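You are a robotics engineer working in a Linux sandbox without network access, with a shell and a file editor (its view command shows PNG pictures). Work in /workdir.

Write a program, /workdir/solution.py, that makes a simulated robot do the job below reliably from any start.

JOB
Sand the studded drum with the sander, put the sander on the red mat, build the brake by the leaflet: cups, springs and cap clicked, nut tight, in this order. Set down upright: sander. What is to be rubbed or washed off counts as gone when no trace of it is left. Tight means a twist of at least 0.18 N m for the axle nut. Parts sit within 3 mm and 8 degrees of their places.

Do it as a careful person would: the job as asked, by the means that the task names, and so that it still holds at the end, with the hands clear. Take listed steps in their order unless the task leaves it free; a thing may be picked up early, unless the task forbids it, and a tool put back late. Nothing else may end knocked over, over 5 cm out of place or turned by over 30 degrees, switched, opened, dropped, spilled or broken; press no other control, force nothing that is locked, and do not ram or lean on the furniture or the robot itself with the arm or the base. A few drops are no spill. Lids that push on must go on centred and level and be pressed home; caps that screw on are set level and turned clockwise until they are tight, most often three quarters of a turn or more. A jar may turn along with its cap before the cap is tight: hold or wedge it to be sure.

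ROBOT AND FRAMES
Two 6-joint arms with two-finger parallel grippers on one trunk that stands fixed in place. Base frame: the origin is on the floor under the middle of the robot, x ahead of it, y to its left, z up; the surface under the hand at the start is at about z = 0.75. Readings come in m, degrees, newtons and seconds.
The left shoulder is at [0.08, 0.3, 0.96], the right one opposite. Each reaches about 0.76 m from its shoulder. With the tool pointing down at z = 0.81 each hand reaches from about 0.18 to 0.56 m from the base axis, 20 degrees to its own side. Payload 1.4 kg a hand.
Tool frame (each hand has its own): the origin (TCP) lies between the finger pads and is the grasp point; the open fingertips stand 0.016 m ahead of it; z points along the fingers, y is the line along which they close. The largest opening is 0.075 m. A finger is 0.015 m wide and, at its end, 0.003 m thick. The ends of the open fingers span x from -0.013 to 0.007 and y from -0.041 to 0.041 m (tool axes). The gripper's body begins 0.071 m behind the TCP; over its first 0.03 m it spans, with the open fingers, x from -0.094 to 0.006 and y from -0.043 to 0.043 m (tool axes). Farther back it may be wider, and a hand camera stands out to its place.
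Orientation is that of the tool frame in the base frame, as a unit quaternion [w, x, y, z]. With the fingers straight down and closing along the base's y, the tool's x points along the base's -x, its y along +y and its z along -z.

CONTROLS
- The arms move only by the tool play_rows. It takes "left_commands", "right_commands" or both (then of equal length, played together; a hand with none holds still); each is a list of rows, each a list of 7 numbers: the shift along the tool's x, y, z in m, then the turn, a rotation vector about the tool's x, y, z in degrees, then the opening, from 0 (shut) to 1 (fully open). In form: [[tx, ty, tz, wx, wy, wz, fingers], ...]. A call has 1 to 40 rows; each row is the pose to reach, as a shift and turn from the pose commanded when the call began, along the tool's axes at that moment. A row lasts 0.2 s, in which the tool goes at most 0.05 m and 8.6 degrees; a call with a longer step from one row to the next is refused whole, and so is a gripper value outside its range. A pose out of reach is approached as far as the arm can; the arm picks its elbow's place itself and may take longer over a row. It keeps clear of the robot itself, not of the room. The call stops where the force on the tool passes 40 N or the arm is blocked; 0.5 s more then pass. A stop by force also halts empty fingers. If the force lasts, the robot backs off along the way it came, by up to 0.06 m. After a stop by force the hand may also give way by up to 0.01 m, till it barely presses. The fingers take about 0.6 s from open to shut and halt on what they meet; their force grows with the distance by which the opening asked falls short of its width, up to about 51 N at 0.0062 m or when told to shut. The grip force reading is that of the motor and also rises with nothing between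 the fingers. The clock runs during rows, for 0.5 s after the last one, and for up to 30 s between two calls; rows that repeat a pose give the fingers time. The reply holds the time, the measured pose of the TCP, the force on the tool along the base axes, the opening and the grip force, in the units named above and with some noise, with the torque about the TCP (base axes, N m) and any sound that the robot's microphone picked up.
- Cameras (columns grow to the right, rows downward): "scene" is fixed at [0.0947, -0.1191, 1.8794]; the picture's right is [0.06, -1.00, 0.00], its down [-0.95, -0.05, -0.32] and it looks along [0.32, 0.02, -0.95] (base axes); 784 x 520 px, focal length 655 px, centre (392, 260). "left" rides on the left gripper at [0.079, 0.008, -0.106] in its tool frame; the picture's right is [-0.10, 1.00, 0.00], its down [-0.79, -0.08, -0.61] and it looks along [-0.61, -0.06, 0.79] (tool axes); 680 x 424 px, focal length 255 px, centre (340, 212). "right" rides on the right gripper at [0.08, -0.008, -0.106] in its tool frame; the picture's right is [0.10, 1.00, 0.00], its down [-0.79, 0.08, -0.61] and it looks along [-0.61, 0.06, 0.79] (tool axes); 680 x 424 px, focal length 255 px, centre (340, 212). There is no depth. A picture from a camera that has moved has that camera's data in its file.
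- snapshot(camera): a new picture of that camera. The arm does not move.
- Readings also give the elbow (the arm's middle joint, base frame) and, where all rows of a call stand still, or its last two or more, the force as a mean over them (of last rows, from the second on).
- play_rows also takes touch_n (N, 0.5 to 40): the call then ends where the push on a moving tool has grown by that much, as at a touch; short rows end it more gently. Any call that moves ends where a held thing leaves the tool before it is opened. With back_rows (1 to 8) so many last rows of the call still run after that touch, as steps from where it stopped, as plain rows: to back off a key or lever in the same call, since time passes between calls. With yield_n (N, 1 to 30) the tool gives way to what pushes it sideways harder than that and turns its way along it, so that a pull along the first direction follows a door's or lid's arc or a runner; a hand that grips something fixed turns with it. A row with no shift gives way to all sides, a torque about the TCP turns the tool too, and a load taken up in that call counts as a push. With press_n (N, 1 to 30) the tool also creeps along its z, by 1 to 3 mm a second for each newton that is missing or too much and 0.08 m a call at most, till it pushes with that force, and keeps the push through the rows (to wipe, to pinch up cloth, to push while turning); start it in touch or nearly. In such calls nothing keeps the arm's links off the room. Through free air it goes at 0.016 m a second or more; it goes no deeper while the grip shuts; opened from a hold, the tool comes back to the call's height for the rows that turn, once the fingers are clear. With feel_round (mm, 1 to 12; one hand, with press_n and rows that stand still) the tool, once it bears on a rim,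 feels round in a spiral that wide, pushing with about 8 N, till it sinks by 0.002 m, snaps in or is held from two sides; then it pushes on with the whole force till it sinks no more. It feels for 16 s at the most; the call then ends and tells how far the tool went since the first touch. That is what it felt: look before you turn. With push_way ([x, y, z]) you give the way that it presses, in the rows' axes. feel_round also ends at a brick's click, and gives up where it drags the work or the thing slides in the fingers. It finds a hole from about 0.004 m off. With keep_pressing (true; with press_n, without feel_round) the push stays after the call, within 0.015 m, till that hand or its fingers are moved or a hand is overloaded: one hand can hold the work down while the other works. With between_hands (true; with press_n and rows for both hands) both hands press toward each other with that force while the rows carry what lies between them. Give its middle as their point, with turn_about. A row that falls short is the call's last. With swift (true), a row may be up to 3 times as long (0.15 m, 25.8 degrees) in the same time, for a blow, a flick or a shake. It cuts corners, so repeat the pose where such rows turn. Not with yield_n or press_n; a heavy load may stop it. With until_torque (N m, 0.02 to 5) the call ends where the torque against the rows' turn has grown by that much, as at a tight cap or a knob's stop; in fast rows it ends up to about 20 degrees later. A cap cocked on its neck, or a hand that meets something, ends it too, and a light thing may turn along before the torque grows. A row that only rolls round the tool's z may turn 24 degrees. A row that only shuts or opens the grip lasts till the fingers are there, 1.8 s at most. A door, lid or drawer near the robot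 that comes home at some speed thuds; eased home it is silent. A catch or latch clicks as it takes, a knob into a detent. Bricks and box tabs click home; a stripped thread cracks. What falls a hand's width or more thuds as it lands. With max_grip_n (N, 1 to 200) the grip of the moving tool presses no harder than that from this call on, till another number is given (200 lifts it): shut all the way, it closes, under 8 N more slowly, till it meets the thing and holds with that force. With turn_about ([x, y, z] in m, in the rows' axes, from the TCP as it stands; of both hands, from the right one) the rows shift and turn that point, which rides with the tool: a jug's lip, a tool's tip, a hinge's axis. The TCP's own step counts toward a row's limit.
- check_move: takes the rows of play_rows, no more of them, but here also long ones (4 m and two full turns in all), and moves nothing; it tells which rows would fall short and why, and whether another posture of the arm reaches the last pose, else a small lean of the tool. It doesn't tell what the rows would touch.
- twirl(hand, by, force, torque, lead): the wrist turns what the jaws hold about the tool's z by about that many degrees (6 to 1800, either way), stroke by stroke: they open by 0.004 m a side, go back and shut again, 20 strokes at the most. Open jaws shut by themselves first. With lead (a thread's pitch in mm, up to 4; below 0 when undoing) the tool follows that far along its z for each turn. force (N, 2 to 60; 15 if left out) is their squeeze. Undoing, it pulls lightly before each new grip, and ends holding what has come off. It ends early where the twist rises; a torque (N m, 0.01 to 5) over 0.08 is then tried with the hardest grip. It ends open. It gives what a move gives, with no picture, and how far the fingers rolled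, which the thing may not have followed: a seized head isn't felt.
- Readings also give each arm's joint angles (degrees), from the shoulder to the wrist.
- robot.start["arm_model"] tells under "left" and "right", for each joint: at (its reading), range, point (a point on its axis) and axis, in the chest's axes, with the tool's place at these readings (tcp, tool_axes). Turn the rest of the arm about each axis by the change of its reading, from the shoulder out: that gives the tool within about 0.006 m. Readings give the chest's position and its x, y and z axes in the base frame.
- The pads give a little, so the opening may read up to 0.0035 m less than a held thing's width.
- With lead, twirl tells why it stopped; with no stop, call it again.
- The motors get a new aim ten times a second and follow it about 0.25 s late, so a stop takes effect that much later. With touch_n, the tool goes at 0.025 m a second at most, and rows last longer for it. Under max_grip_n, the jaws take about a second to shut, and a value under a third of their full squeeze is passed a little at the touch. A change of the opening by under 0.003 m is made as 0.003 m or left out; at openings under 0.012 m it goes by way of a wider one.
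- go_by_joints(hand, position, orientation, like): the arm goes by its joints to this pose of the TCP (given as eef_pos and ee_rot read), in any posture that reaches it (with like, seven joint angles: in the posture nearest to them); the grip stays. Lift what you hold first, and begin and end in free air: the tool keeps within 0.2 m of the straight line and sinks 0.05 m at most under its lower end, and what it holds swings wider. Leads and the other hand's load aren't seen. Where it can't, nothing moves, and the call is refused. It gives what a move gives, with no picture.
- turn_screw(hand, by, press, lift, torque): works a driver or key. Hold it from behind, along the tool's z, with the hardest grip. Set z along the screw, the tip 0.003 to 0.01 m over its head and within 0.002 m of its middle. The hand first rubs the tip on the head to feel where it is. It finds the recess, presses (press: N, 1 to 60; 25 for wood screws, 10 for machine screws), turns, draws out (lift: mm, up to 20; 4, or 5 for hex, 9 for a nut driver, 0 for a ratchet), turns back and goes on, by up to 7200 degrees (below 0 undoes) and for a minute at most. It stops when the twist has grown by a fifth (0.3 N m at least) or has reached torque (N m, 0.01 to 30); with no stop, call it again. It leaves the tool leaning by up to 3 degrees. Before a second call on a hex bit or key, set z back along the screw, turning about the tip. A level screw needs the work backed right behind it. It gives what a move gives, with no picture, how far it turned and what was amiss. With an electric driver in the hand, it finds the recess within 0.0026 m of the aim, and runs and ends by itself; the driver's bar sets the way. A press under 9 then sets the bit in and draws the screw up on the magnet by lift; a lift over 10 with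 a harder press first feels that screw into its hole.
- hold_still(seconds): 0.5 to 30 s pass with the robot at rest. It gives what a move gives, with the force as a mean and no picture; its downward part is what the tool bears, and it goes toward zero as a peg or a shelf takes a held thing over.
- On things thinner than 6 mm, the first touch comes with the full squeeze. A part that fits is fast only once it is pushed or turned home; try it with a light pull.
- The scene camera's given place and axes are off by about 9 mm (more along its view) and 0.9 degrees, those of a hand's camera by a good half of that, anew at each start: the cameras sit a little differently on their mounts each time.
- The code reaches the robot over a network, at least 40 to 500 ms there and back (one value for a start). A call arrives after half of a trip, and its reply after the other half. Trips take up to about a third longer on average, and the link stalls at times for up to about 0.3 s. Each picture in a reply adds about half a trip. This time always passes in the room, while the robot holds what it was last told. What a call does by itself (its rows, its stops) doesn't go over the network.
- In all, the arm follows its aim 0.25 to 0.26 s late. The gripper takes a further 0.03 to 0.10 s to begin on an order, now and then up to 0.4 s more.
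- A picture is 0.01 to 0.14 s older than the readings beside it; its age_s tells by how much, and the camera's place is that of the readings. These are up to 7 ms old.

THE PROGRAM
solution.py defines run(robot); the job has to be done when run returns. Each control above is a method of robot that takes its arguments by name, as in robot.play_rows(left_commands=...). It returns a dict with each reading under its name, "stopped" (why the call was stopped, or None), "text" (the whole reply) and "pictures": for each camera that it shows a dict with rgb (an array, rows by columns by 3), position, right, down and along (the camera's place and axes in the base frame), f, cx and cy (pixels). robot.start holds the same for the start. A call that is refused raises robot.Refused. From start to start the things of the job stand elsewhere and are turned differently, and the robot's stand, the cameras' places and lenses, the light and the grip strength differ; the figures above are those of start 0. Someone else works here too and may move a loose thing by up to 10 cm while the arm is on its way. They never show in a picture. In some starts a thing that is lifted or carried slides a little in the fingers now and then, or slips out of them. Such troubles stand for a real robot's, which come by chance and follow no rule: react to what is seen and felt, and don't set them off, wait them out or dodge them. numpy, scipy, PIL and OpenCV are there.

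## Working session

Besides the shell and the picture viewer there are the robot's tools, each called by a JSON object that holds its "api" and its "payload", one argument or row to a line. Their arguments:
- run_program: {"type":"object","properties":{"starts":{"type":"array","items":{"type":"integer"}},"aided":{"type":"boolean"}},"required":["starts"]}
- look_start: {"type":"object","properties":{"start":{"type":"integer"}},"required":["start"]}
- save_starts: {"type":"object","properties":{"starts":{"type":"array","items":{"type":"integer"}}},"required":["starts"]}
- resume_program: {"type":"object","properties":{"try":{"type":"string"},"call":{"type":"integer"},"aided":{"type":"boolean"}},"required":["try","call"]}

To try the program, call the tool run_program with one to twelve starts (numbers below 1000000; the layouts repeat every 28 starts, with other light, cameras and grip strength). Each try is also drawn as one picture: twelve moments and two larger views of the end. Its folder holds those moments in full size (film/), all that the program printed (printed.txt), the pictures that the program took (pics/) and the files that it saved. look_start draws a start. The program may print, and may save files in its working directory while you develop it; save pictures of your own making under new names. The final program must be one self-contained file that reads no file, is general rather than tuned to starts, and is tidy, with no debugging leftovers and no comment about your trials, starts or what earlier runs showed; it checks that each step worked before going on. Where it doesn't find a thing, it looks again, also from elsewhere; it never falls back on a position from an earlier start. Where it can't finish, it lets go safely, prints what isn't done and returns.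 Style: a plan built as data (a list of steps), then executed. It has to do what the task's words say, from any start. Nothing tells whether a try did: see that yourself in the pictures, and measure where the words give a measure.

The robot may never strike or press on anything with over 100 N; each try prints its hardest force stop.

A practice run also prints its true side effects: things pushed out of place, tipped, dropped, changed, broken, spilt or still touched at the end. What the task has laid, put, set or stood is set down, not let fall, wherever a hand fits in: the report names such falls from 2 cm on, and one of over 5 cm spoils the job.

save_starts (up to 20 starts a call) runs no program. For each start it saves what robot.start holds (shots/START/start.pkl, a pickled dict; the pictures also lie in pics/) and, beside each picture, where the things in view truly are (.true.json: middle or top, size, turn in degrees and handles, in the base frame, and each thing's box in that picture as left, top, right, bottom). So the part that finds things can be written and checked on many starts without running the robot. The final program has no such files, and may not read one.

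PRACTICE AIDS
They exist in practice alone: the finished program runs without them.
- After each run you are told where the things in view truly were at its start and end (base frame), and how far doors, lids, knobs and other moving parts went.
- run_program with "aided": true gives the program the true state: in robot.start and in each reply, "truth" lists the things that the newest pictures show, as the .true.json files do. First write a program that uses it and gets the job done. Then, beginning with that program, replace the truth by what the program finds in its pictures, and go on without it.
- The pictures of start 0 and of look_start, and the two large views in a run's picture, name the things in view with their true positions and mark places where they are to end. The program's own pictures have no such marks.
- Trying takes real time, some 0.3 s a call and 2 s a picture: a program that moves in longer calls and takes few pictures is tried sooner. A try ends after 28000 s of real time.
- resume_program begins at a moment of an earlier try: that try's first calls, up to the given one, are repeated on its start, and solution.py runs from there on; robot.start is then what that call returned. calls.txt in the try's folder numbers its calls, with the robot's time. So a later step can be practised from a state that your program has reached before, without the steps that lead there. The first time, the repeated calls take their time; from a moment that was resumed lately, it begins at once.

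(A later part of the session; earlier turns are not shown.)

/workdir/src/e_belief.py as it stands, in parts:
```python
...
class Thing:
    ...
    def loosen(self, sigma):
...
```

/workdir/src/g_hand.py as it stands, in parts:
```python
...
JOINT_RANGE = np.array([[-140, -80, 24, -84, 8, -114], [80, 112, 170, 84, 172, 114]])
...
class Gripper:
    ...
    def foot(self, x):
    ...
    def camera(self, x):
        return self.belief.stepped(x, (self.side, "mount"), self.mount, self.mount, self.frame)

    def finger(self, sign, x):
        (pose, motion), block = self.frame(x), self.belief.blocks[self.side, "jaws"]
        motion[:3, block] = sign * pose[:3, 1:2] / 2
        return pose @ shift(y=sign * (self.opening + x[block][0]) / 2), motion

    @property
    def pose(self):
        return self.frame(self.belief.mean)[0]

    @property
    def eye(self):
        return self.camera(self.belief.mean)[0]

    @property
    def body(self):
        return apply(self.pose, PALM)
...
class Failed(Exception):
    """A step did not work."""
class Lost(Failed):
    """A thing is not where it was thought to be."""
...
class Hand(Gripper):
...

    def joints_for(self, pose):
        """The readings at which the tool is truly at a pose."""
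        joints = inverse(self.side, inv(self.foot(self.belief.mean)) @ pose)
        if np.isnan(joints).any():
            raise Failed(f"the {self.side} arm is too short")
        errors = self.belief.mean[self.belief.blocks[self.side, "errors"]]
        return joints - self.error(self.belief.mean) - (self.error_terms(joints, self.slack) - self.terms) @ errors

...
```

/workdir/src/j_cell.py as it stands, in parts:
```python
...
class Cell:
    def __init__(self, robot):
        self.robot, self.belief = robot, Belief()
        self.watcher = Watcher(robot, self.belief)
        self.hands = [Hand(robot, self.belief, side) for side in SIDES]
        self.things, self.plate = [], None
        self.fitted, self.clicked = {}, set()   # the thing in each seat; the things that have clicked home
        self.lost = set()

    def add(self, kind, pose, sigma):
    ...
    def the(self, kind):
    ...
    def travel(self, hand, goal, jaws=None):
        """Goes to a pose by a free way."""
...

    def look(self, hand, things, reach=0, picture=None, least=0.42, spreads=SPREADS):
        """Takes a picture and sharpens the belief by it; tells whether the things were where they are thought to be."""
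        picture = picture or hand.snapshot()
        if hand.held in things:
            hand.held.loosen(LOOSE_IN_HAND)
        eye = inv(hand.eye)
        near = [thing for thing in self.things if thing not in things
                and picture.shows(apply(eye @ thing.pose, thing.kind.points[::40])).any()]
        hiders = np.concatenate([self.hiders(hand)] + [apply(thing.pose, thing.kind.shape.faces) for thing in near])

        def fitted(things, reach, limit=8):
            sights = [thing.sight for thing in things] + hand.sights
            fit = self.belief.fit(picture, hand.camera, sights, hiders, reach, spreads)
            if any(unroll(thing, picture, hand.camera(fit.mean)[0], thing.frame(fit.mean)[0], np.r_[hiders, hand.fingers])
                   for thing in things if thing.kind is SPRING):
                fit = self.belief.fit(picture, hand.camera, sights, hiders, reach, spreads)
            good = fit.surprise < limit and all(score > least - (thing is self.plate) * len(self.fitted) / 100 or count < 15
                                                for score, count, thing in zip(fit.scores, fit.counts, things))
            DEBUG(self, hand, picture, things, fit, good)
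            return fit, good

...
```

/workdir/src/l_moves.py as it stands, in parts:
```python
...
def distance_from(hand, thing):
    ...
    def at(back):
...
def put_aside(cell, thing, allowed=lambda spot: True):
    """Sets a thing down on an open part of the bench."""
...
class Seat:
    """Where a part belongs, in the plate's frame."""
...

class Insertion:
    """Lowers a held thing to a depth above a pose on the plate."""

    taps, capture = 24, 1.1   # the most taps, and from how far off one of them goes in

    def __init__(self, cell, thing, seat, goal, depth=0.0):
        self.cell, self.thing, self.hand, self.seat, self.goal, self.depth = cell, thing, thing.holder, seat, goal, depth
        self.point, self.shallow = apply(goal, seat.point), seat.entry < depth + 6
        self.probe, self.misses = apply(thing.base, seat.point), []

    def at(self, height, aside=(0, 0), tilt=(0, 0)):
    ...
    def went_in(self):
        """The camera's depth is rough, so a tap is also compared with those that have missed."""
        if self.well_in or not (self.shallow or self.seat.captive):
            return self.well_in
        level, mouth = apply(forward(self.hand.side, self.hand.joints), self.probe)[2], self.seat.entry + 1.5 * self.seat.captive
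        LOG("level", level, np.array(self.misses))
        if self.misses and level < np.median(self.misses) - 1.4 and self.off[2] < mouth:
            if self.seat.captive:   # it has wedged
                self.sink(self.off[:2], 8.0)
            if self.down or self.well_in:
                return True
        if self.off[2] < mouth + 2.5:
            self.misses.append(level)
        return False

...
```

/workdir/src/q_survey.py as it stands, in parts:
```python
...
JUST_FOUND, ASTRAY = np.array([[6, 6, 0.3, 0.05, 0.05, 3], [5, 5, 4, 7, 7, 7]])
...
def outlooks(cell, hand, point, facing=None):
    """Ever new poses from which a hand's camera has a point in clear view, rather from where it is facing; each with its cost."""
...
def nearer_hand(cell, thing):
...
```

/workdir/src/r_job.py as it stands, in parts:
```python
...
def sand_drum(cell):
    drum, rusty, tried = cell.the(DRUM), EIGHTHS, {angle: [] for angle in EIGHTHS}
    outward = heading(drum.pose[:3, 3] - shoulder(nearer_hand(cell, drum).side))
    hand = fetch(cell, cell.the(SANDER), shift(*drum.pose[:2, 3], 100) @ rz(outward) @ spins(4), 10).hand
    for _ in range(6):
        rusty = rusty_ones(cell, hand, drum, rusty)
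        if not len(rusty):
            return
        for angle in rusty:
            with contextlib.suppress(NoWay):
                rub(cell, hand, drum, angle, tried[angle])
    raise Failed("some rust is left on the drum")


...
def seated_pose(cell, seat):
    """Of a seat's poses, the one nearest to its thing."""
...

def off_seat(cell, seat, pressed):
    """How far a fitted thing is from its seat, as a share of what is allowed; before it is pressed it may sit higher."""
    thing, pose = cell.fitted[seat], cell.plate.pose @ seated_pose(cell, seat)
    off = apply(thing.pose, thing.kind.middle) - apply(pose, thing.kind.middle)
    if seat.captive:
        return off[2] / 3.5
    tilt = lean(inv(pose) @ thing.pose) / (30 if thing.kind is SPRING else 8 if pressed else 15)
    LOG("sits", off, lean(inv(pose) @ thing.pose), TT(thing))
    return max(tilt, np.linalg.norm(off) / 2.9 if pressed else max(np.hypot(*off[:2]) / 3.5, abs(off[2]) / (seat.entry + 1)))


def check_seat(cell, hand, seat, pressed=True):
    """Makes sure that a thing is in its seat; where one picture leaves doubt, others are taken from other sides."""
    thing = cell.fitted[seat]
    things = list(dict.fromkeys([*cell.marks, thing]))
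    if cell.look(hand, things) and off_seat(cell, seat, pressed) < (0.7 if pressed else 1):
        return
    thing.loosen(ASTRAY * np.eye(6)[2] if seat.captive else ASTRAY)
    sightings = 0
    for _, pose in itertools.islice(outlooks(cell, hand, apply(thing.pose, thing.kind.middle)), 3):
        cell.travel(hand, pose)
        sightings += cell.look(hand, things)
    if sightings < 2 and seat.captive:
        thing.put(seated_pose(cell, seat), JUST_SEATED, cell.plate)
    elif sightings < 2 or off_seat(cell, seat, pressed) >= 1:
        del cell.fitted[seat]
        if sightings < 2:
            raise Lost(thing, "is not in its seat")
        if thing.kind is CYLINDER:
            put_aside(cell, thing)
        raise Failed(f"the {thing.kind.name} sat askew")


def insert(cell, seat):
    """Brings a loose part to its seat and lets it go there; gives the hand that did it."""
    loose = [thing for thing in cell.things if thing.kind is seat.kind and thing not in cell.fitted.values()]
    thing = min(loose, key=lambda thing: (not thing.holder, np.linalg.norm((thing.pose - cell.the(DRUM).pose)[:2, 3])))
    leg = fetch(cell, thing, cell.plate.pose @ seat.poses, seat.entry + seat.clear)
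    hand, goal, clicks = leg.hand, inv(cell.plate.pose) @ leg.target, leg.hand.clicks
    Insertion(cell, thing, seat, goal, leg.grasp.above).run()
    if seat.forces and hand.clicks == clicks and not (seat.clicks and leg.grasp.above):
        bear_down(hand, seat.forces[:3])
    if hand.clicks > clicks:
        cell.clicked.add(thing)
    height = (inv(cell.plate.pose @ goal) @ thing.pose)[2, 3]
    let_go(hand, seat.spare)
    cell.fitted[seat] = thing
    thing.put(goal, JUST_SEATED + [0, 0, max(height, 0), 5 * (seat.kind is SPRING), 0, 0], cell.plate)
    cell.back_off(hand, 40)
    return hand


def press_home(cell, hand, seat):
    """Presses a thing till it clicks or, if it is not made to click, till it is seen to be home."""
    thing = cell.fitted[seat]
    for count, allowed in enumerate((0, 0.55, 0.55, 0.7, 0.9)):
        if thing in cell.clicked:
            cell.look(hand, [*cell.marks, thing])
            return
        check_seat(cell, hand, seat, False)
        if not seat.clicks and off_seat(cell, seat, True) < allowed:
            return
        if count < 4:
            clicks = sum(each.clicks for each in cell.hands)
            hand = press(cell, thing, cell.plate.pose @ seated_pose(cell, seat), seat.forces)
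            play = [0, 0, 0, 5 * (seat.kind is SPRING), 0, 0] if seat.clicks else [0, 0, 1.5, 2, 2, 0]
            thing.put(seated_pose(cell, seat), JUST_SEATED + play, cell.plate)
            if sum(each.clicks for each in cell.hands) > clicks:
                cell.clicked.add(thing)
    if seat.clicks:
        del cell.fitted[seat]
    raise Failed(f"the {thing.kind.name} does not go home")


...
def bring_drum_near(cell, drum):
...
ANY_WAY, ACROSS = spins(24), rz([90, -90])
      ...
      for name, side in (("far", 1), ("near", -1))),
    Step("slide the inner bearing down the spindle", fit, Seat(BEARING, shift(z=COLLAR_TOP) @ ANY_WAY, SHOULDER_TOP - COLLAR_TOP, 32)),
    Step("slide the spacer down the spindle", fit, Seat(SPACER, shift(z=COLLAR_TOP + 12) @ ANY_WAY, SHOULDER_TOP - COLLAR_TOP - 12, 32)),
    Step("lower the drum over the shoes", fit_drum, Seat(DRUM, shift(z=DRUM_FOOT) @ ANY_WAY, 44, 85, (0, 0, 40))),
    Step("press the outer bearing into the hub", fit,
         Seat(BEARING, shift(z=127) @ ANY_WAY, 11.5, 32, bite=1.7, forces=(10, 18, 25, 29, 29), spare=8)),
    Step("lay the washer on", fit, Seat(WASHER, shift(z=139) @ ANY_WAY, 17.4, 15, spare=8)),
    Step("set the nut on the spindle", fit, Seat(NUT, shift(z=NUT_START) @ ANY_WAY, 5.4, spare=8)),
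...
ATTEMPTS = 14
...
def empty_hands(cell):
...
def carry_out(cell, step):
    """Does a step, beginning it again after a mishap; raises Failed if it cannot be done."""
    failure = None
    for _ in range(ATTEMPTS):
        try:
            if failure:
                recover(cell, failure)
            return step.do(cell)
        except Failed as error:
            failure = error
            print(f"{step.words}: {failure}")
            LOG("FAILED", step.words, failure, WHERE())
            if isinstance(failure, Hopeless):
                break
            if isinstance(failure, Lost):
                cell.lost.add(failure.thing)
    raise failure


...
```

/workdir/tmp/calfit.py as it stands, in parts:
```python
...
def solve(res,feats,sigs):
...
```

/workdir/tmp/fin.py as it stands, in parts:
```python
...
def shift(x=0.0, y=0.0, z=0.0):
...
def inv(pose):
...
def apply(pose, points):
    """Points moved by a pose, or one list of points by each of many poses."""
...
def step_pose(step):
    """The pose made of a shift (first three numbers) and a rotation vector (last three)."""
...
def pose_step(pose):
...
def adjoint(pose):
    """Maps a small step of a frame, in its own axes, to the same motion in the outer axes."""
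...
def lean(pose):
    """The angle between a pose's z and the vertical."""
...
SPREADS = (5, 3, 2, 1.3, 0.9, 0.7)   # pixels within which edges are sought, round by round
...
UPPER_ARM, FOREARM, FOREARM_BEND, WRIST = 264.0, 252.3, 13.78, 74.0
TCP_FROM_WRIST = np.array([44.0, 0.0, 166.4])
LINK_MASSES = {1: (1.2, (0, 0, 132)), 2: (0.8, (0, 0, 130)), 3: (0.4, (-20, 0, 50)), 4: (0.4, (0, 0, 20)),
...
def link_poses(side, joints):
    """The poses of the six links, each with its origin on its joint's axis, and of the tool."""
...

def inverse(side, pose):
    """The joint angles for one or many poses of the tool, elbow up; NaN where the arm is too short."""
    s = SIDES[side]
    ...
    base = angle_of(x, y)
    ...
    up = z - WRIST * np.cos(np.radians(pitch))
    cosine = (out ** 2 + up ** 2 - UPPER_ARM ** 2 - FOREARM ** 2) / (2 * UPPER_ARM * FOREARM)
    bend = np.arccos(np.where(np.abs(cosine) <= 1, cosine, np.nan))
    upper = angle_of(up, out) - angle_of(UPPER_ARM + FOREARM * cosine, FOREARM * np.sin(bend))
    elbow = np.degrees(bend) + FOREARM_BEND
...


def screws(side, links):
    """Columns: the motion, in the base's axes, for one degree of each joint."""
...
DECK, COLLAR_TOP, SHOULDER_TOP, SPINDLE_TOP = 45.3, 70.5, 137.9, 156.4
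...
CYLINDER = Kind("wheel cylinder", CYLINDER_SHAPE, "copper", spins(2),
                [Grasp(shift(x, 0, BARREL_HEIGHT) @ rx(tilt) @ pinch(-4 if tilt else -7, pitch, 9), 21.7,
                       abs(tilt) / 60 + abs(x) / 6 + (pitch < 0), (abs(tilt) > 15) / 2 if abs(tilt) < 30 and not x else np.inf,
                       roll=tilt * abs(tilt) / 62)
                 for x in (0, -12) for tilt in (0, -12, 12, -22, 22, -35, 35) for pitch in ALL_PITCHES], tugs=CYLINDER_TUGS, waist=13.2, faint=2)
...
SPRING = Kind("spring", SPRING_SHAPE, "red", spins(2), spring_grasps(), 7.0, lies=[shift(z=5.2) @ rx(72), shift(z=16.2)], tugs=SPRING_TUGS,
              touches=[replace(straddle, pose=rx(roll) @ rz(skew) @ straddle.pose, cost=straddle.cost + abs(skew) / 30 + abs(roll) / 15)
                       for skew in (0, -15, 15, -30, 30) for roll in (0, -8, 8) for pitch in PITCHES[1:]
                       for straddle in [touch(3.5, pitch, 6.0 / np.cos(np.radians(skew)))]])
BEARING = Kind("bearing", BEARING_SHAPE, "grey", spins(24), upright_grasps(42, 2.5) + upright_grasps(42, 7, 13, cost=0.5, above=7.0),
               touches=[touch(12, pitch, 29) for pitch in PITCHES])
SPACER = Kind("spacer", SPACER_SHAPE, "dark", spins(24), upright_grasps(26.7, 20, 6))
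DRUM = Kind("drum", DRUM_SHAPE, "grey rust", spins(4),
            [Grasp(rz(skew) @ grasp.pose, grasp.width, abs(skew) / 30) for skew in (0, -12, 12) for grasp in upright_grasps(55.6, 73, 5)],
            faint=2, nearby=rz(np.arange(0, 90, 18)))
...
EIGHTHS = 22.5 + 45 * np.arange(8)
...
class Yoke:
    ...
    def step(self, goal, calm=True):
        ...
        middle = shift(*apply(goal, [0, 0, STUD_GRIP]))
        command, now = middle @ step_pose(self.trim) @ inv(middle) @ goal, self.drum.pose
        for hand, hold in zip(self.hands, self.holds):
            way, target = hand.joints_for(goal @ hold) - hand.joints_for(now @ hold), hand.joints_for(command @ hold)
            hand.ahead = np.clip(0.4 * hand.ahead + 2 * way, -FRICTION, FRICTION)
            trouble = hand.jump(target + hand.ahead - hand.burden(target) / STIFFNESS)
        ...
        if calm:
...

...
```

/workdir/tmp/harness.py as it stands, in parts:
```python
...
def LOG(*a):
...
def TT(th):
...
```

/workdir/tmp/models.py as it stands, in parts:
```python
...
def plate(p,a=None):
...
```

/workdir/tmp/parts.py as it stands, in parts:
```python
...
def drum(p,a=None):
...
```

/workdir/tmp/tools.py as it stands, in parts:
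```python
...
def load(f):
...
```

```bash
cd /workdir && tmp/lg 068_48 613 630 "" 185; python tmp/raw.py 068_start48 610 626 | cut -c1-220;  tmp/lg 068_68 600 625 "\] y |FAIL|carry" 185; python tmp/raw.py 068_start68 615 620 | cut -c1-250; python tmp/raw.py 068_start68 663 667 | cut -c1-250
```

```text
[613] y [-12.9 -19 172 0 -0 29.2] [-14.7 -11.8 176.1 3.8 -1.5 21.9] (12.9,[4,-1,-10],54) (12.8,[-4,-1,-14],98) T[480,-98,220]/110/1
[616] y [0 -0 172.4 0 0 30 ] [-0.6 6.9 178 3 -1.1 22.7] (12.7,[3,0,-11],55) (12.8,[-3,-2,-13],93) T[494,-78,222]/111/2
[622] FAILED lower the drum over the shoes the left arm is too short fit_drum:2975 run:1926 withdraw:2324 rise:2312 step:2219 joints_for:883
[626] carry plan 4.8 [-65 -140 -0.3] 48.0 [16 12] 50
[627] moved l 34 0.6 1.6
[628] moved r 10 2.3 32.0
[629] look r drum:0.17/230 f0.77 s2.9 BAD
[629] look r drum:0.20/230 f0.77 s2.1 BAD
[629] FAILED lower the drum over the shoes the drum is not where it should be fit_drum:2966 bring_drum_near:2957 slide_drum:2171 grip:1670 close_on:1651 look:1646
610 go_by_ l [471, -93, 270] q[34, 40, 0, 56, 40, 48, -36] o9 F[1, -4, -10] [33.0, 33.0, 0.0, 53.0, 34.0, 44.0, -37.0] 
611 go_by_ r [452, -157, 256] q[6, 8, 0, 102, 34, 44, -43] o9 F[-6, -2, -14] [7.0, 5.0, 0.0, 98.0, 27.0, 39.0, -41.0] 
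612 go_by_ l [482, -71, 277] q[32, 39, 0, 54, 44, 47, -38] o9 F[1, -3, -12] [31.0, 33.0, 0.0, 52.0, 36.0, 43.0, -39.0] 
613 go_by_ r [463, -137, 257] q[9, 11, 0, 99, 33, 44, -41] o9 F[-4, -1, -14] [9.0, 8.0, 0.0, 94.0, 25.0, 40.0, -39.0] 
614 go_by_ l [494, -53, 277] q[29, 39, 0, 55, 44, 45, -40] o9 F[-2, -2, -12] [28.0, 33.0, 0.0, 53.0, 36.0, 40.0, -41.0] 
615 go_by_ r [478, -117, 260] q[12, 15, 0, 93, 34, 46, -39] o9 F[-3, -2, -11] [12.0, 12.0, 0.0, 88.0, 26.0, 42.0, -38.0] 
616 hold_s  
617 go_by_ l [498, -35, 259] q[27, 40, 0, 56, 46, 46, -40] o9 F[1, -2, -4] [27.0, 39.0, 0.0, 55.0, 44.0, 45.0, -40.0] 
618 go_by_ r [460, -121, 223] q[12, 17, 0, 95, 37, 48, -39] o9 F[-3, 3, -11] [12.0, 15.0, 0.0, 93.0, 33.0, 46.0, -39.0] 
619 play_r l [500, -38, 245] q[28, 41, 0, 57, 45, 46, -40] o19 F[0, -1, -2]  
620 play_r r [473, -119, 237] q[12, 17, 0, 93, 35, 48, -40] o19 F[1, 2, -1]  
621 play_r l [505, -38, 288] q[27, 46, 0, 39, 57, 46, -40] o19 F[-6, 2, -3]  
622 play_r r [475, -120, 278] q[12, 18, 0, 83, 46, 47, -40] o19 F[-4, 0, -2]  
623 play_r l [507, -38, 285] q[27, 46, 0, 38, 58, 46, -40] o19 F[-7, 2, -3]  
624 play_r l [511, -39, 299] q[27, 50, 0, 29, 63, 46, -40] o19 F[-6, 2, -3]  
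625 play_r r [475, -120, 279] q[12, 18, 0, 83, 46, 47, -40] o19 F[1, 1, 1]  
626 play_r r [478, -121, 314] q[12, 20, 0, 72, 55, 47, -40] o19 F[-4, 1, -3]  
[603] y [-33.4 -237.9 -0 -1.5 -0.1 58.4] [-33.3 -237.6 0.1 -1.3 -0.3 58.3] (5,[-2,3,-1],99) (5,[1,-2,-3],99) T[461,-165,48]/-32/0
[605] y [-33.4 -237.9 -0 -1.5 -0.1 58.4] [-33 -237.4 0.3 -1.3 -0.4 58.2] (9,[-1,2,-6],99) (9,[1,-2,-8],99) T[461,-165,48]/-32/0
[607] y [-33.4 -237.9 -0 -1.5 -0.1 58.4] [-32.8 -236.6 0.2 -0.9 -0.6 57.6] (11,[0,0,-8],100) (11,[2,-2,-11],99) T[461,-165,48]/-32/0
[610] y [-34.2 -235.6 24.6 -0 -0.1 58.7] [-32 -236.2 15.8 -0.5 -0.3 57 ] (12,[0,0,-14],96) (12,[1,0,-14],97) T[462,-166,62]/-31/0
[613] y [-34.2 -235.6 24.6 -0 -0.1 58.7] [-32.5 -237.5 18 -0.2 -0.2 56.5] (12.4,[0,0,-15],96) (12.3,[-3,1,-12],96) T[462,-168,65]/-31/1
[616] y [-34.2 -235.6 24.6 -0 -0.1 58.7] [-33.1 -237 18.7 -0.2 -0.1 56.9] (12.6,[4,-3,-14],96) (12.6,[1,0,-12],96) T[461,-167,66]/-31/1
[624] FAILED lower the drum over the shoes the drum is not where it should be fit_drum:2975 run:1918 enter:1871 approach:2288 go:2245 step:2224
615 go_by_ r [467, -209, 99] q[-3, 36, 0, 96, 45, 34, -84] o9 F[-1, 0, -12] [-3.0, 33.0, 0.0, 94.0, 45.0, 24.0, -83.0] 
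616 hold_s  
617 go_by_ l [444, -134, 137] q[47, 37, 0, 95, -9, 83, -6] o9 F[2, -3, -16] [47.0, 29.0, 0.0, 90.0, -22.0, 80.0, -7.0] 
618 go_by_ r [477, -198, 163] q[-3, 29, 0, 96, 45, 28, -81] o0 F[-1, 0, -1] [-3.0, 28.0, 0.0, 95.0, 44.0, 24.0, -80.0] stopped (right hand): the held thing left the tool; the commanded pose is now the measured one
619 go_by_ l [427, -117, 105] q[47, 38, 0, 97, -5, 83, -7] o9 F[1, -2, -1] [47.0, 37.0, 0.0, 97.0, -5.0, 83.0, -7.0] 
620 go_by_ r [477, -198, 164] q[-3, 28, 0, 96, 45, 28, -81] o0 F[1, 0, 0] [-3.0, 28.0, 0.0, 96.0, 45.0, 28.0, -81.0] 
663 go_by_ l [426, -117, 110] q[48, 35, 0, 108, -24, 87, -3] o9 F[-1, 2, -6] [48.0, 32.0, 0.0, 106.0, -35.0, 87.0, -3.0] 
664 go_by_ r [458, -187, 81] q[1, 36, 0, 99, 41, 38, -82] o9 F[-3, 0, -8] [2.0, 34.0, 0.0, 97.0, 40.0, 33.0, -83.0] 
665 go_by_joints REFUSED it found no way there; nothing moved
666 hold_s  
667 go_by_ r [459, -186, 82] q[1, 36, 0, 99, 41, 38, -82] o9 F[3, -2, -11] [2.0, 33.0, 0.0, 97.0, 40.0, 31.0, -83.0] 
```

```bash
cd /workdir && tmp/lg 068_51 740 800 "sink|route|took|look|FAILED|sits|bear|on |again|perch|level" 150 | head -50; tmp/lg 068_51 800 840 "again|perch" 150
```

```text
[742] look r bearing:0.76/204 f0.81 s1.5 
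[744] look r bearing:0.68/204 f0.82 s4.6 
[751] took bearing right off [-0.5 -1.4 0.1 0.1 -0.2 0.1] opening 40.7 [0.6 -0.7 0.1]
[753] look r bearing:0.56/176 f0.82 s2.2 
[753] route bearing 1.8 13 r0@[327 255 30]:0.8 r0@[491 119 127]:1.0
[755] look r drum:0.59/295 bearing:0.57/174 f0.73 s2.4 
[761] look r drum:0.54/243 bearing:0.51/154 f0.71 s3.0 
[766] sink [-4 -0.4] 3.0 [-2.6 1.4 12.3] [0.9 -0.6 0.2] [1.1 0.8 3.7] T[493,120,146]/-79/6 
[767] sink [-4 -0.4] 3.0 [-0.6 1.1 9.3] [0.5 -0.7 -0.2] [-0.3 -1.9 4.2] T[495,120,142]/-80/5 
[768] sink [-4 -0.4] 3.0 [-1 1.5 8.9] [0.6 -0.7 -0.1] [0.5 -1.3 7 ] T[495,120,142]/-80/5 
[770] look r drum:0.49/205 bearing:0.54/139 f0.67 s1.5 
[775] sink [0 0.] 3.0 [0.1 0.4 9.3] [0.2 -0.1 0 ] [-0.3 -1.3 4.9] T[495,120,142]/-79/3 
[776] sink [0 0.] 3.0 [0.4 0.4 9.1] [0.1 -0.2 0 ] [-1.8 -1.5 7.2] T[495,120,142]/-79/3 
[777] bear 10 [-4 -4 4.9] [0.1 -0.3 -0.4]
[778] bear 18 [-2.3 -1.5 0.3] [0 -0.5 0.6]
[779] bear 25 [-5.8 -5.3 7.4] [-0.1 -0.3 -0.8]
[784] look r drum:0.57/270 bearing:0.21/114 f0.70 s2.9 BAD
[786] look r drum:0.59/241 bearing:0.45/204 f0.73 s4.3 
[788] look r drum:0.61/256 bearing:0.36/204 f0.81 s3.4 BAD
[790] look r drum:0.58/212 bearing:0.40/202 f0.73 s4.2 BAD
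[790] FAILED press the outer bearing into the hub the bearing is not in its seat fit:2949 press_home:2932 check_seat:2900
[795] look l drum:0.50/365 f0.82 s3.5 
[797] look l drum:0.52/364 f0.81 s1.8 
[799] look s drum:0.63/34 f0.63 s0.9 
[799] again 0 bearing False 0.69 [548 616.9 6 ]
[799] perched False 0.84 [428.4 214.4 58.7 25.1 -2.1 -0.2]
[805] again 1 bearing False 0.84 [191.4 -109.7 6.1]
[805] perched False 0.84 [534.6 144.1 131.2 12.8 13.3 -0.1]
[828] again 2 bearing False 0.68 [838.6 211.3 6.1]
[828] perched False 0.72 [428.4 185.8 59.5 3.4 -14 -1.4]
[834] again 3 bearing False 0.74 [840.1 219.2 6.1]
[834] perched False 1.00 [579.4 90.5 69.9 4.4 42.9 -2.8]
[834] FAILED press the outer bearing into the hub the bearing is nowhere to be seen find_again:2752
```

```bash
cd /workdir && python tmp/ov.py 068_start51 761,770,784,786,788,790 "cols=3,size=360" && grep -n "^BEARING_SHAPE" -A3 src/f_parts.py; grep -n "^DRUM_SHAPE" -B8 -A5 src/f_parts.py | cut -c1-200
```

```text
44:BEARING_SHAPE = lathe([(10.1, 0, 0), (21, 0, 0), (21, 12, 3), (18.45, 12, 3), (18.45, 11.4, 0), (13.15, 11.4, 0),
45-                       (13.15, 12, 3), (10.1, 12, 3), (10.1, 0, 0)], STEEL)
46-SPACER_SHAPE = lathe([(10.3, 0, 0), (13.35, 0, 1), (13.35, 44, 2), (10.3, 44, 3), (10.3, 0, 0)], BLACK)
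47-WASHER_SHAPE = lathe([(7.4, 0, 0), (16, 0, 0), (16, 3, 3), (7.4, 3, 3), (7.4, 0, 0)], STEEL)
45-                       (13.15, 12, 3), (10.1, 12, 3), (10.1, 0, 0)], STEEL)
46-SPACER_SHAPE = lathe([(10.3, 0, 0), (13.35, 0, 1), (13.35, 44, 2), (10.3, 44, 3), (10.3, 0, 0)], BLACK)
47-WASHER_SHAPE = lathe([(7.4, 0, 0), (16, 0, 0), (16, 3, 3), (7.4, 3, 3), (7.4, 0, 0)], STEEL)
48-NUT_SHAPE = prism(ring(12.6, 6), 0, 12, BRASS, [ring(7.2, 24)], (1, 3), 1.5)
49-CAP_SHAPE = lathe([(0, 0, 0), (29.5, 0, 0), (29.5, 7.3, 3), (24.85, 7.3, 0), (24.85, 25.4, 3), (20.5, 30, 1), (0, 30, 0)], STEEL)
50-
51-CONE = np.array([(74.85, 45.1), (48.5, 66.8)])
52-STUD, STUD_WIDTH, STUD_ANGLES = 38.05, 9.2, (45, 135, 225, 315)
53:DRUM_SHAPE = joined(
54-    unmatched(lathe([(0, 0, 0), (94, 0, 0), (94, 12, 0), (89, 44, 0), (*CONE[0], 0), (*CONE[1], 0), (0, 60, 0)], STEEL)),
55-    lathe([(*CONE[1], 0), (47.5, 66, 0), (27.8, 66, 0), (27.8, 95, 1), (26.8, 96, 2), (21.15, 96, 2), (21.15, 85.1, 0),
56-           (14.7, 85.1, 2), (14.7, 60, 0), (0, 60, 0)], STEEL),
57-    *(pin(STUD_WIDTH / 2, 66, 87.4, 0.3, GOLD).placed(rz(angle) @ shift(STUD)) for angle in STUD_ANGLES))
58-
```

View /workdir/tmp/m1.png

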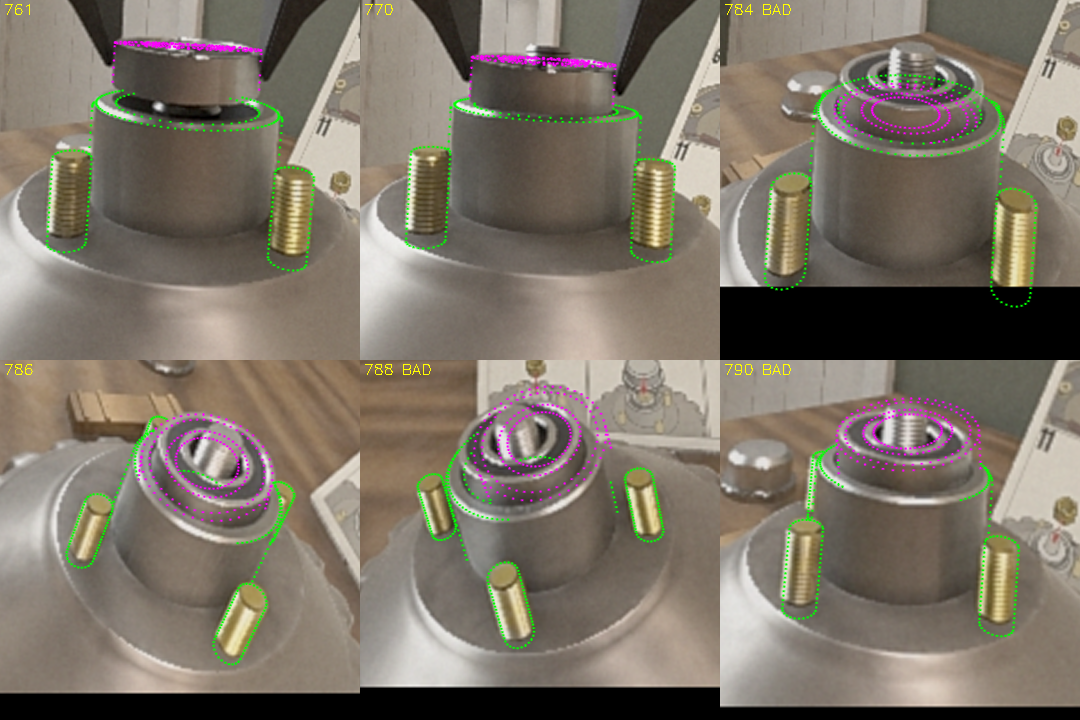

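```bash
cd /workdir && cat src/m_sand.py; tmp/lg 068_66 75 152 "tint|FAILED|rub|route|again|NARROW" 170 | head -30
```

```text
# ---------------------------------------------------------------------------------------------
# Sanding: the drum's cone is rubbed eighth by eighth, with the pad as flat as the arm allows.
# ---------------------------------------------------------------------------------------------

CONE_MIDDLE = np.insert(CONE.mean(0), 1, 0)
CONE_DOWN = unit(np.insert(CONE[0] - CONE[1], 1, 0))
CONE_NORMAL = np.cross(CONE_DOWN, [0, 1, 0])
EIGHTHS = 22.5 + 45 * np.arange(8)
PAD = np.c_[box(-30, 30, -16, 16), np.zeros(4)]
RUB_FORCE, RUB_DRAG, STROKES = 7.0, 0.25, 18
RUBBED = np.array([1.5, 1.5, 0, 0, 0, 1.5])   # how far the drum may shift under a rub
RUSTY = 0.27


def rubbing(drum, attitudes, angle, lift=0.0):
    """Poses of the sander, in some attitudes, whose pad touches the middle of the cone at an angle."""
    place = drum.pose @ rz(angle)
    normal, corners = place[:3, :3] @ CONE_NORMAL, apply(attitudes, PAD)
    heights = corners @ normal
    heights -= heights.min(-1, keepdims=True)
    weights = np.exp(-heights / 2)
    weights /= weights.sum(-1, keepdims=True)
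    contact = (weights[..., None] * (corners - heights[..., None] * normal)).sum(-2)
    poses = attitudes.copy()
    poses[..., :3, 3] = apply(place, CONE_MIDDLE) + lift * normal - contact
    return poses


def rubbing_attitude(cell, hand, drum, angle, tried):
    """The attitude of the held sander, unlike some that were tried, in which its pad lies flattest on the cone at an angle."""
    room, grasp = cell.room(hand), inv(hand.held.pose) @ hand.pose
    pitch, swing, roll = np.mgrid[0:66:6, -40:41:10, -90:91:15].reshape(3, -1)
    attitudes = rz(heading(drum.pose[:3, 3] - shoulder(hand.side))) @ ry(180 - pitch) @ rx(swing) @ rz(roll) @ inv(grasp)
    attitudes[:, :3, 3] = 0
    tools = np.stack([rubbing(drum, attitudes, angle + aside, lift) @ grasp for aside, lift in ((-16, 7), (16, 7), (0, 25))], 1)
    slants = np.degrees(np.arccos(attitudes[:, :3, 2] @ (drum.pose @ rz(angle))[:3, :3] @ CONE_NORMAL))
    costs = strain(room.joints(tools)).max(1) + slants / 25
    for attitude in tried:
        costs += 2 * np.exp(-np.square(attitudes - attitude).sum((1, 2)) / 0.5)
    for k in np.argsort(costs)[:400]:
        if costs[k] < np.inf and room.free(tools[k], hand.opening).min() > 2.5:
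            LOG("rub", angle, slants[k], pitch[k], swing[k], roll[k])
            return attitudes[k]
    raise Failed("a part of the drum is out of the sander's reach")


def rub(cell, hand, drum, angle, tried):
    sander, attitude = hand.held, rubbing_attitude(cell, hand, drum, angle, tried)
    tried.append(attitude)

    def at(aside, lift=0.0):
        return tool_for(hand, rubbing(drum, attitude, angle + aside, lift))

    cell.travel(hand, at(0, 25))
    if not cell.look(hand, [drum, sander], 12):
        cell.travel(hand, next_view(outlooks(cell, hand, apply(drum.pose, DRUM.middle))))
        if not cell.look(hand, [drum], 24):
            raise Lost(drum)
        cell.travel(hand, at(0, 25))
    place, aims = (drum.pose @ rz(angle))[:3, :3], hand.lead(hand.line(at(0, 2), 8))
    hand.bears = apply(inv(hand.pose) @ sander.pose, [0, 0, 0])
    for stroke, aside in itertools.product(range(STROKES), (-5, 4, 13, 14)):
        way = (-1) ** stroke
        hand.push = RUB_FORCE * place @ (np.array([0, way * RUB_DRAG, 0]) - CONE_NORMAL)
        aims += hand.lead([hand.joints_for(at(way * aside))])
    hand.push = np.zeros(3)
    trouble = hand.play(aims + hand.lead([hand.joints_for(at(0, lift)) for lift in (0, 10, 25)]))
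    LOG("rubbed", trouble, TT(drum))
    drum.loosen(RUBBED)
    hand.sync()


def rusty_ones(cell, hand, drum, angles):
    """Those of some eighths of the cone that are more orange than the drum's bare top."""
    slant = CONE_MIDDLE + np.outer([-7, -3, 1, 5], CONE_DOWN)
    patches = apply(rz(np.add.outer(angles, np.linspace(-15, 15, 9))), slant).reshape(len(angles), -1, 3)
    normals, tints = apply(rz(angles), [CONE_NORMAL]), np.ma.masked_all((len(angles), 1))
    views = [outlooks(cell, hand, apply(drum.pose, patch.mean(0)), drum.pose[:3, :3] @ unit(normal[0] + UP))
             for patch, normal in zip(patches, normals)]
    for _ in range(12):
        outward = apply(drum.pose, patches[:, 0]) @ unit(drum.pose[:3, 3] - shoulder(hand.side))
        cell.travel(hand, next_view(views[np.lexsort([-outward, tints.count(1)])[0]]))
        picture = hand.snapshot()
        if not cell.look(hand, [drum], 20, picture):
            raise Lost(drum)
        eye = inv(hand.eye)
        faces = np.concatenate([hand.body, *(apply(sight.frame(cell.belief.mean)[0], sight.shape.faces)
                                             for sight in [*hand.sights, hand.held.sight, drum.sight])])

        def orange(points):
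            seen = apply(eye @ drum.pose, points.reshape(-1, 3))
            red, _, blue = picture.sample(picture.project(seen)[None])[0].T
            shown = picture.shows(seen) & ~hidden(seen, apply(eye, faces), 4)
            return np.ma.array(np.log((red + 5) / (blue + 5)), mask=~shown).reshape(points.shape[:-1])

        tint = orange(patches) - np.ma.median(orange(np.c_[ring(41, 40), np.full(40, 66)]))
        tint[(unit(inv(eye @ drum.pose)[:3, 3] - patches) * normals).sum(-1) < 0.25] = np.ma.masked
        tints = np.ma.hstack([tints, tint])
        LOG("tint", (np.ma.median(tint, 1) * 100).filled(-99).astype(int).tolist(), tint.count(1).tolist())
        if tints.count(1).min() >= 24:
            return angles[np.ma.median(tints, 1) > RUSTY]
    raise Failed("a part of the drum cannot be seen")
[81] route sander -0.0 1 r1@[376 -233 33]:0.0 r1@[564 -121 100]:-0.0
[83] tint [-99,51,59,-99,-99,82,73,-99] [0,36,1,0,0,36,1,0]
[85] tint [-99,-99,54,55,56,-99,82,76] [0,0,36,36,3,0,1,34]
[87] tint [53,50,55,52,56,-99,80,74] [29,36,36,36,6,0,2,36]
[89] tint [-99,-99,-99,46,64,84,83,74] [0,0,0,36,36,36,36,23]
[89] rub 22.5 53.5 42 0 0
[94] rubbed None T[560,-119,48]/92/0
[94] rub 67.5 40.3 42 10 -15
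[99] rubbed None T[560,-119,48]/92/0
[99] rub 112.5 26.0 30 0 -30
[104] rubbed None T[560,-119,48]/92/0
[104] rub 157.5 3.3 42 0 -75
[109] rubbed None T[566,-119,48]/90/0
[109] rub 202.5 8.3 60 0 0
[114] rubbed None T[570,-118,48]/91/0
[114] rub 247.5 4.0 54 -20 15
[119] rubbed None T[571,-117,48]/90/0
[119] rub 292.5 12.1 42 -30 30
[123] rubbed None T[581,-104,48]/92/0
[123] rub 337.5 52.9 42 0 15
[126] rubbed stopped in row 40 (right hand): the arm was blocked; the commanded pose is now the measured one T[581,-104,48]/92/0
[129] tint [-99,-99,-22,42,-4,-99,74,0] [0,0,23,36,16,0,14,36]
[131] tint [-99,-8,-12,-99,-99,15,74,-99] [0,36,3,0,0,36,6,0]
[133] tint [-99,-99,-23,-99,-99,4,63,-99] [0,0,19,0,0,30,9,0]
[135] tint [-99,-99,-99,-99,12,19,92,15] [0,0,0,0,36,29,36,36]
[137] tint [-99,-99,-99,45,2,7,79,-99] [0,0,0,36,32,1,30,0]
[139] tint [-99,-99,-12,54,-99,-99,81,-99] [0,0,36,34,0,0,16,0]
[141] tint [-99,-7,-15,53,8,-99,-99,-99] [0,36,32,3,27,0,0,0]
[143] tint [-99,-99,-15,47,0,11,-99,-99] [0,0,36,36,5,13,0,0]
[145] tint [-99,-99,-99,35,-99,9,74,-99] [0,0,0,3,0,1,36,0]
```

```bash
cd /workdir && tmp/e <<'E'
sub('d_kin','''def inverse(side, pose):
    """The joint angles for one or many poses of the tool, elbow up; NaN where the arm is too short."""''','''def inverse(side, pose, short=0.0):
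    """The joint angles for one or many poses of the tool, elbow up; NaN where the arm falls short by more than is allowed."""''')
sub('d_kin','''    cosine = (out ** 2 + up ** 2 - UPPER_ARM ** 2 - FOREARM ** 2) / (2 * UPPER_ARM * FOREARM)
    bend = np.arccos(np.where(np.abs(cosine) <= 1, cosine, np.nan))
''','''    span = np.hypot(out, up)
    cosine = (span.clip(20, FULL_STRETCH) ** 2 - UPPER_ARM ** 2 - FOREARM ** 2) / (2 * UPPER_ARM * FOREARM)
    bend = np.arccos(np.where(span < FULL_STRETCH + short, cosine, np.nan))
''')
sub('d_kin','''TCP_FROM_WRIST =''','''FULL_STRETCH = 515.0   # from the shoulder to the wrist
TCP_FROM_WRIST =''')
sub('g_hand','''    def joints_for(self, pose):
        """The readings at which the tool is truly at a pose."""
        joints = inverse(self.side, inv(self.foot(self.belief.mean)) @ pose)''','''    def joints_for(self, pose, short=7.0):
        """The readings at which the tool is truly at a pose, or falls a little short of it."""
        joints = inverse(self.side, inv(self.foot(self.belief.mean)) @ pose, short)''')
sub('n_drum','''        command, now = middle @ step_pose(self.trim) @ inv(middle) @ goal, self.drum.pose
        for hand, hold in zip(self.hands, self.holds):
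            way, target = hand.joints_for(goal @ hold) - hand.joints_for(now @ hold), hand.joints_for(command @ hold)
''','''        command, motion = middle @ step_pose(self.trim) @ inv(middle) @ goal, adjoint(goal) @ -pose_step(inv(goal) @ self.drum.pose)
        for hand, hold in zip(self.hands, self.holds):
            way = np.linalg.solve(screws(hand.side, link_poses(hand.side, hand.joints)), motion)
            target = hand.joints_for(command @ hold, np.inf).clip(JOINT_RANGE[0] + 1, JOINT_RANGE[1] - 1)
''')
# several heights in one look
sub('j_cell','''    def look(self, hand, things, reach=0, picture=None, least=0.42, spreads=SPREADS):
        """Takes a picture and sharpens the belief by it; tells whether the things were where they are thought to be."""''','''    def look(self, hand, things, reach=0, picture=None, least=0.42, spreads=SPREADS, heights=()):
        """Takes a picture and sharpens the belief by it; tells whether the things were where they are thought to be.

        heights: the last of the things is also tried at these, over the place that it was put at.
        """''')
sub('j_cell','''            fit = self.belief.fit(picture, hand.camera, sights, hiders, reach, spreads)
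            if any(''','''            lift = np.eye(len(self.belief.mean))[self.belief.blocks[things[-1]]][2]
            fit = max((self.belief.fit(picture, hand.camera, sights, hiders, reach, spreads, lead * lift)
                       for lead in (0, *(heights - lift @ self.belief.mean))),
                      key=lambda fit: fit.scores[len(things) - 1] - fit.surprise / 60)
            if any(''')
cut('l_moves','''
    @property
    def captive(self):''','''

class Insertion:''','''    captive: bool = False   # on the spindle, where it can only be too high

    @property
    def deep(self):
        return self.entry > 30
''')
sub('l_moves','not (self.shallow or self.seat.captive)','not (self.shallow or self.seat.deep)')
sub('l_moves','1.5 * self.seat.captive','1.5 * self.seat.deep')
sub('l_moves','if self.seat.captive:   # it has wedged','if self.seat.deep:   # it has wedged')
cut('r_job','def off_seat(','def insert(cell','''def off_seat(cell, seat, pressed):
    """How far a fitted thing is from its seat, as a share of what is allowed; before it is pressed it may sit higher."""
    thing, pose = cell.fitted[seat], cell.plate.pose @ seated_pose(cell, seat)
    off = apply(thing.pose, thing.kind.middle) - apply(pose, thing.kind.middle)
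    LOG("sits", off, lean(inv(pose) @ thing.pose), TT(thing))
    if seat.captive:
        return max(off[2], 0) / (4 if seat.deep else 2.9 if pressed else seat.entry + 4)
    tilt = lean(inv(pose) @ thing.pose) / (30 if thing.kind is SPRING else 8 if pressed else 15)
    return max(tilt, np.linalg.norm(off) / 2.9 if pressed else max(np.hypot(*off[:2]) / 3.5, abs(off[2]) / (seat.entry + 1)))


def check_seat(cell, hand, seat, pressed=True):
    """Makes sure that a thing is in its seat; where one picture leaves doubt, others are taken from other sides."""
    thing = cell.fitted[seat]
    things = list(dict.fromkeys([*cell.marks, thing]))
    heights = np.arange(0, seat.entry + 1, 3) if seat.forces else ()
    if cell.look(hand, things, heights=heights) and off_seat(cell, seat, pressed) < (0.7 if pressed else 1):
        return
    thing.loosen([0, 0, 4, 0, 0, 0] if seat.captive else ASTRAY)
    sightings = 0
    for _, pose in itertools.islice(outlooks(cell, hand, apply(thing.pose, thing.kind.middle)), 3):
        with contextlib.suppress(NoWay):
            cell.travel(hand, pose)
            sightings += cell.look(hand, things, heights=heights)
    if sightings < 2 and seat.captive:
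        return
    if sightings < 2 or off_seat(cell, seat, pressed) >= 1:
        del cell.fitted[seat]
        if sightings < 2:
            raise Lost(thing, "is not in its seat")
        if thing.kind is CYLINDER:
            put_aside(cell, thing)
        raise Failed(f"the {thing.kind.name} sat askew")


''')
sub('r_job','''play = [0, 0, 0, 5 * (seat.kind is SPRING), 0, 0] if seat.clicks else [0, 0, 1.5, 2, 2, 0]''','''play = [0, 0, 1, 5 * (seat.kind is SPRING), 0, 0] if seat.clicks else [0, 0, 3, 2, 2, 0]''')
sub('r_job','''fit, Seat(BEARING, shift(z=COLLAR_TOP) @ ANY_WAY, SHOULDER_TOP - COLLAR_TOP, 32)),''','''fit,
         Seat(BEARING, shift(z=COLLAR_TOP) @ ANY_WAY, SHOULDER_TOP - COLLAR_TOP, 32, captive=True)),''')
sub('r_job','''fit, Seat(SPACER, shift(z=COLLAR_TOP + 12) @ ANY_WAY, SHOULDER_TOP - COLLAR_TOP - 12, 32)),''','''fit,
         Seat(SPACER, shift(z=COLLAR_TOP + 12) @ ANY_WAY, SHOULDER_TOP - COLLAR_TOP - 12, 32, captive=True)),''')
sub('r_job','44, 85, (0, 0, 40))','44, 85, (0, 0, 40), captive=True)')
sub('r_job','forces=(10, 18, 25, 29, 29), spare=8)','forces=(10, 18, 25, 29, 29), spare=8, captive=True)')
sub('r_job','17.4, 15, spare=8)','17.4, 15, spare=8, captive=True)')
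sub('r_job','''    drum, rusty, tried = cell.the(DRUM), EIGHTHS, {angle: [] for angle in EIGHTHS}
''','''    drum, rusty, tried = cell.the(DRUM), EIGHTHS, {angle: [] for angle in EIGHTHS}
    if cell.setbacks >= 2 or distance_from(nearer_hand(cell, drum), drum) > SANDING_REACH:
        empty_hands(cell)
        bring_drum_near(cell, drum)
''')
sub('m_sand','RUSTY = 0.27','RUSTY, SANDING_REACH = 0.27, 525.0')
sub('j_cell','''        self.lost = set()
''','''        self.lost, self.setbacks = set(), 0     # the things that have to be found again; the failed tries at this step
''')
sub('r_job','''    for _ in range(ATTEMPTS):
        try:''','''    for cell.setbacks in range(ATTEMPTS):
        try:''')
E
grep -n "for cell.setbacks" -B3 -A16 src/r_job.py; python - <<'E'
import json,glob,numpy as np
o=[]
for s in range(28):
    t=[t for f in glob.glob(f'shots/{s}/pics/*.true.json') for t in json.load(open(f)) if t['name']=='studded drum']
    o.append(round(np.hypot(t[0]['centre'][0]*1000-60,t[0]['centre'][1]*1000+300)) if t else None)
print(o)
E
tmp/lg 068_70 425 480 "route|took|FAILED|again|choose|tug" 170; tmp/lg 068_49 150 385 "route|took|FAILED|again|choose|tug|level" 140 | awk '!/level/ || NR%6==0'
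```

```text
235-def carry_out(cell, step):
236-    """Does a step, beginning it again after a mishap; raises Failed if it cannot be done."""
237-    failure = None
238:    for cell.setbacks in range(ATTEMPTS):
239-        try:
240-            if failure:
241-                recover(cell, failure)
242-            return step.do(cell)
243-        except Failed as error:
244-            failure = error
245-            print(f"{step.words}: {failure}")
246-            LOG("FAILED", step.words, failure, WHERE())
247-            if isinstance(failure, Hopeless):
248-                break
249-            if isinstance(failure, Lost):
250-                cell.lost.add(failure.thing)
251-    raise failure
252-
253-
254-def run(robot):
[432] route spring 8.7 1067 l605@[646 324 16]:3.9 l605@[397 148 17]:0.8 l897@[397 148 17]:1.6 l897@[508 123 67]:0.6
[441] took spring left off [-3.5 -5.2 2.9 0.8 -0.5 -0.1] opening 0.0 [0.1 0.2 -0.4]
[442] FAILED click the near spring in the spring is not where it should be fit:2948 insert:2910 fetch:1750 take:1698 grip:1673
[450] again 0 spring False 2.08 [642.6 324.4 15.5]
[450] route spring 8.5 294 l381@[647 324 16]:3.2 l381@[397 148 17]:1.3 l897@[397 148 17]:1.6 l897@[508 123 67]:0.6
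[460] took spring left off [-0.5 -1.4 0.6 0.1 -0.1 -0.1] opening 0.0 [-1.6 -0.3 0.7]
[461] FAILED click the near spring in the spring is not where it should be fit:2948 insert:2910 fetch:1750 take:1698 grip:1673
[469] again 0 spring False 2.02 [643.5 327.9 14.7]
[469] route spring 6.7 358 l882@[647 327 16]:1.4 l882@[397 148 17]:1.4 l897@[397 148 17]:1.6 l897@[508 122 67]:0.6
[475] FAILED click the near spring in the left arm is too short fit:2948 insert:2910 fetch:1750 take:1698 grip:1670 close_on:1655 go:975 line:972 joints_for:883
[477] route spring 6.4 215 l155@[644 324 16]:1.5 l155@[400 161 17]:1.0 r58@[400 161 17]:1.6 r58@[508 122 67]:0.6
[158] route sander -0.0 1 r1@[504 -130 137]:0.0 r1@[359 -226 5]:-0.0
[169] choose 2.8 left 123.9
[177] took cylinder left off [0.3 2.9 -1.4 -0.7 0.7 0.2] opening 19.8 [2.1 -0.7 4.9]
[177] tug [-55 -2.1 0 ]
[180] FAILED set the cylinder in its pocket the cylinder was out of reach and has been drawn nearer fit:2948 insert:2910 fetch:1748 tug:1693
[188] again 0 cylinder False 1.82 [745.5 329.4 14.4]
[188] route cylinder 6.1 28 l22@[746 329 1]:2.5 l22@[514 158 46]:0.1 l37@[514 158 46]:0.0 l37@[599 116 46]:1.2
[200] took cylinder left off [-1.4 -0.4 0.7 -0.1 -0.1 -0 ] opening 21.0 [-0.2 0.6 0.7]
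[202] route cylinder 3.8 21 l1@[736 327 28]:0.0 l1@[513 74 46]:-0.0 l37@[513 74 46]:0.4 l37@[599 116 46]:1.2
[212] route cylinder 2.0 10 l37@[516 73 46]:0.8 l37@[599 116 46]:1.2
[222] took cylinder left off [0.6 0.8 0.3 -0.2 0.2 0 ] opening 21.0 [0 -0.9 -0.3]
[224] route cylinder 1.1 1 l1@[514 74 78]:0.0 l1@[599 116 46]:1.1
[264] level 48.1 [47 46.6 47.3 46.9 47.7]
[297] level 47.6 [47 46.6 47.3 46.9 47.7 48.1 47.5 47.6 47.8 47.5 47.3]
[335] level 51.9 [47 46.6 47.3 46.9 47.7 48.1 47.5 47.6 47.8 47.5 47.3 47.6 47.6 48.1 47.7 47.9]
[379] level 48.3 [47 46.6 47.3 46.9 47.7 48.1 47.5 47.6 47.8 47.5 47.3 47.6 47.6 48.1 47.7 47.9 47.5 47 49.5 51.3]
[381] FAILED set the cylinder in its pocket the cylinder does not go in fit:2948 insert:2912 run:1918 enter:1884
[383] route cylinder 2.0 10 l1@[588 104 114]:0.0 l1@[512 75 47]:-0.0 l9@[512 75 47]:-0.0 l9@[408 -131 0]:-0.0Traceback (most recent call last):
  File "<stdin>", line 4, in <module>
TypeError: string indices must be integers, not 'str'
```

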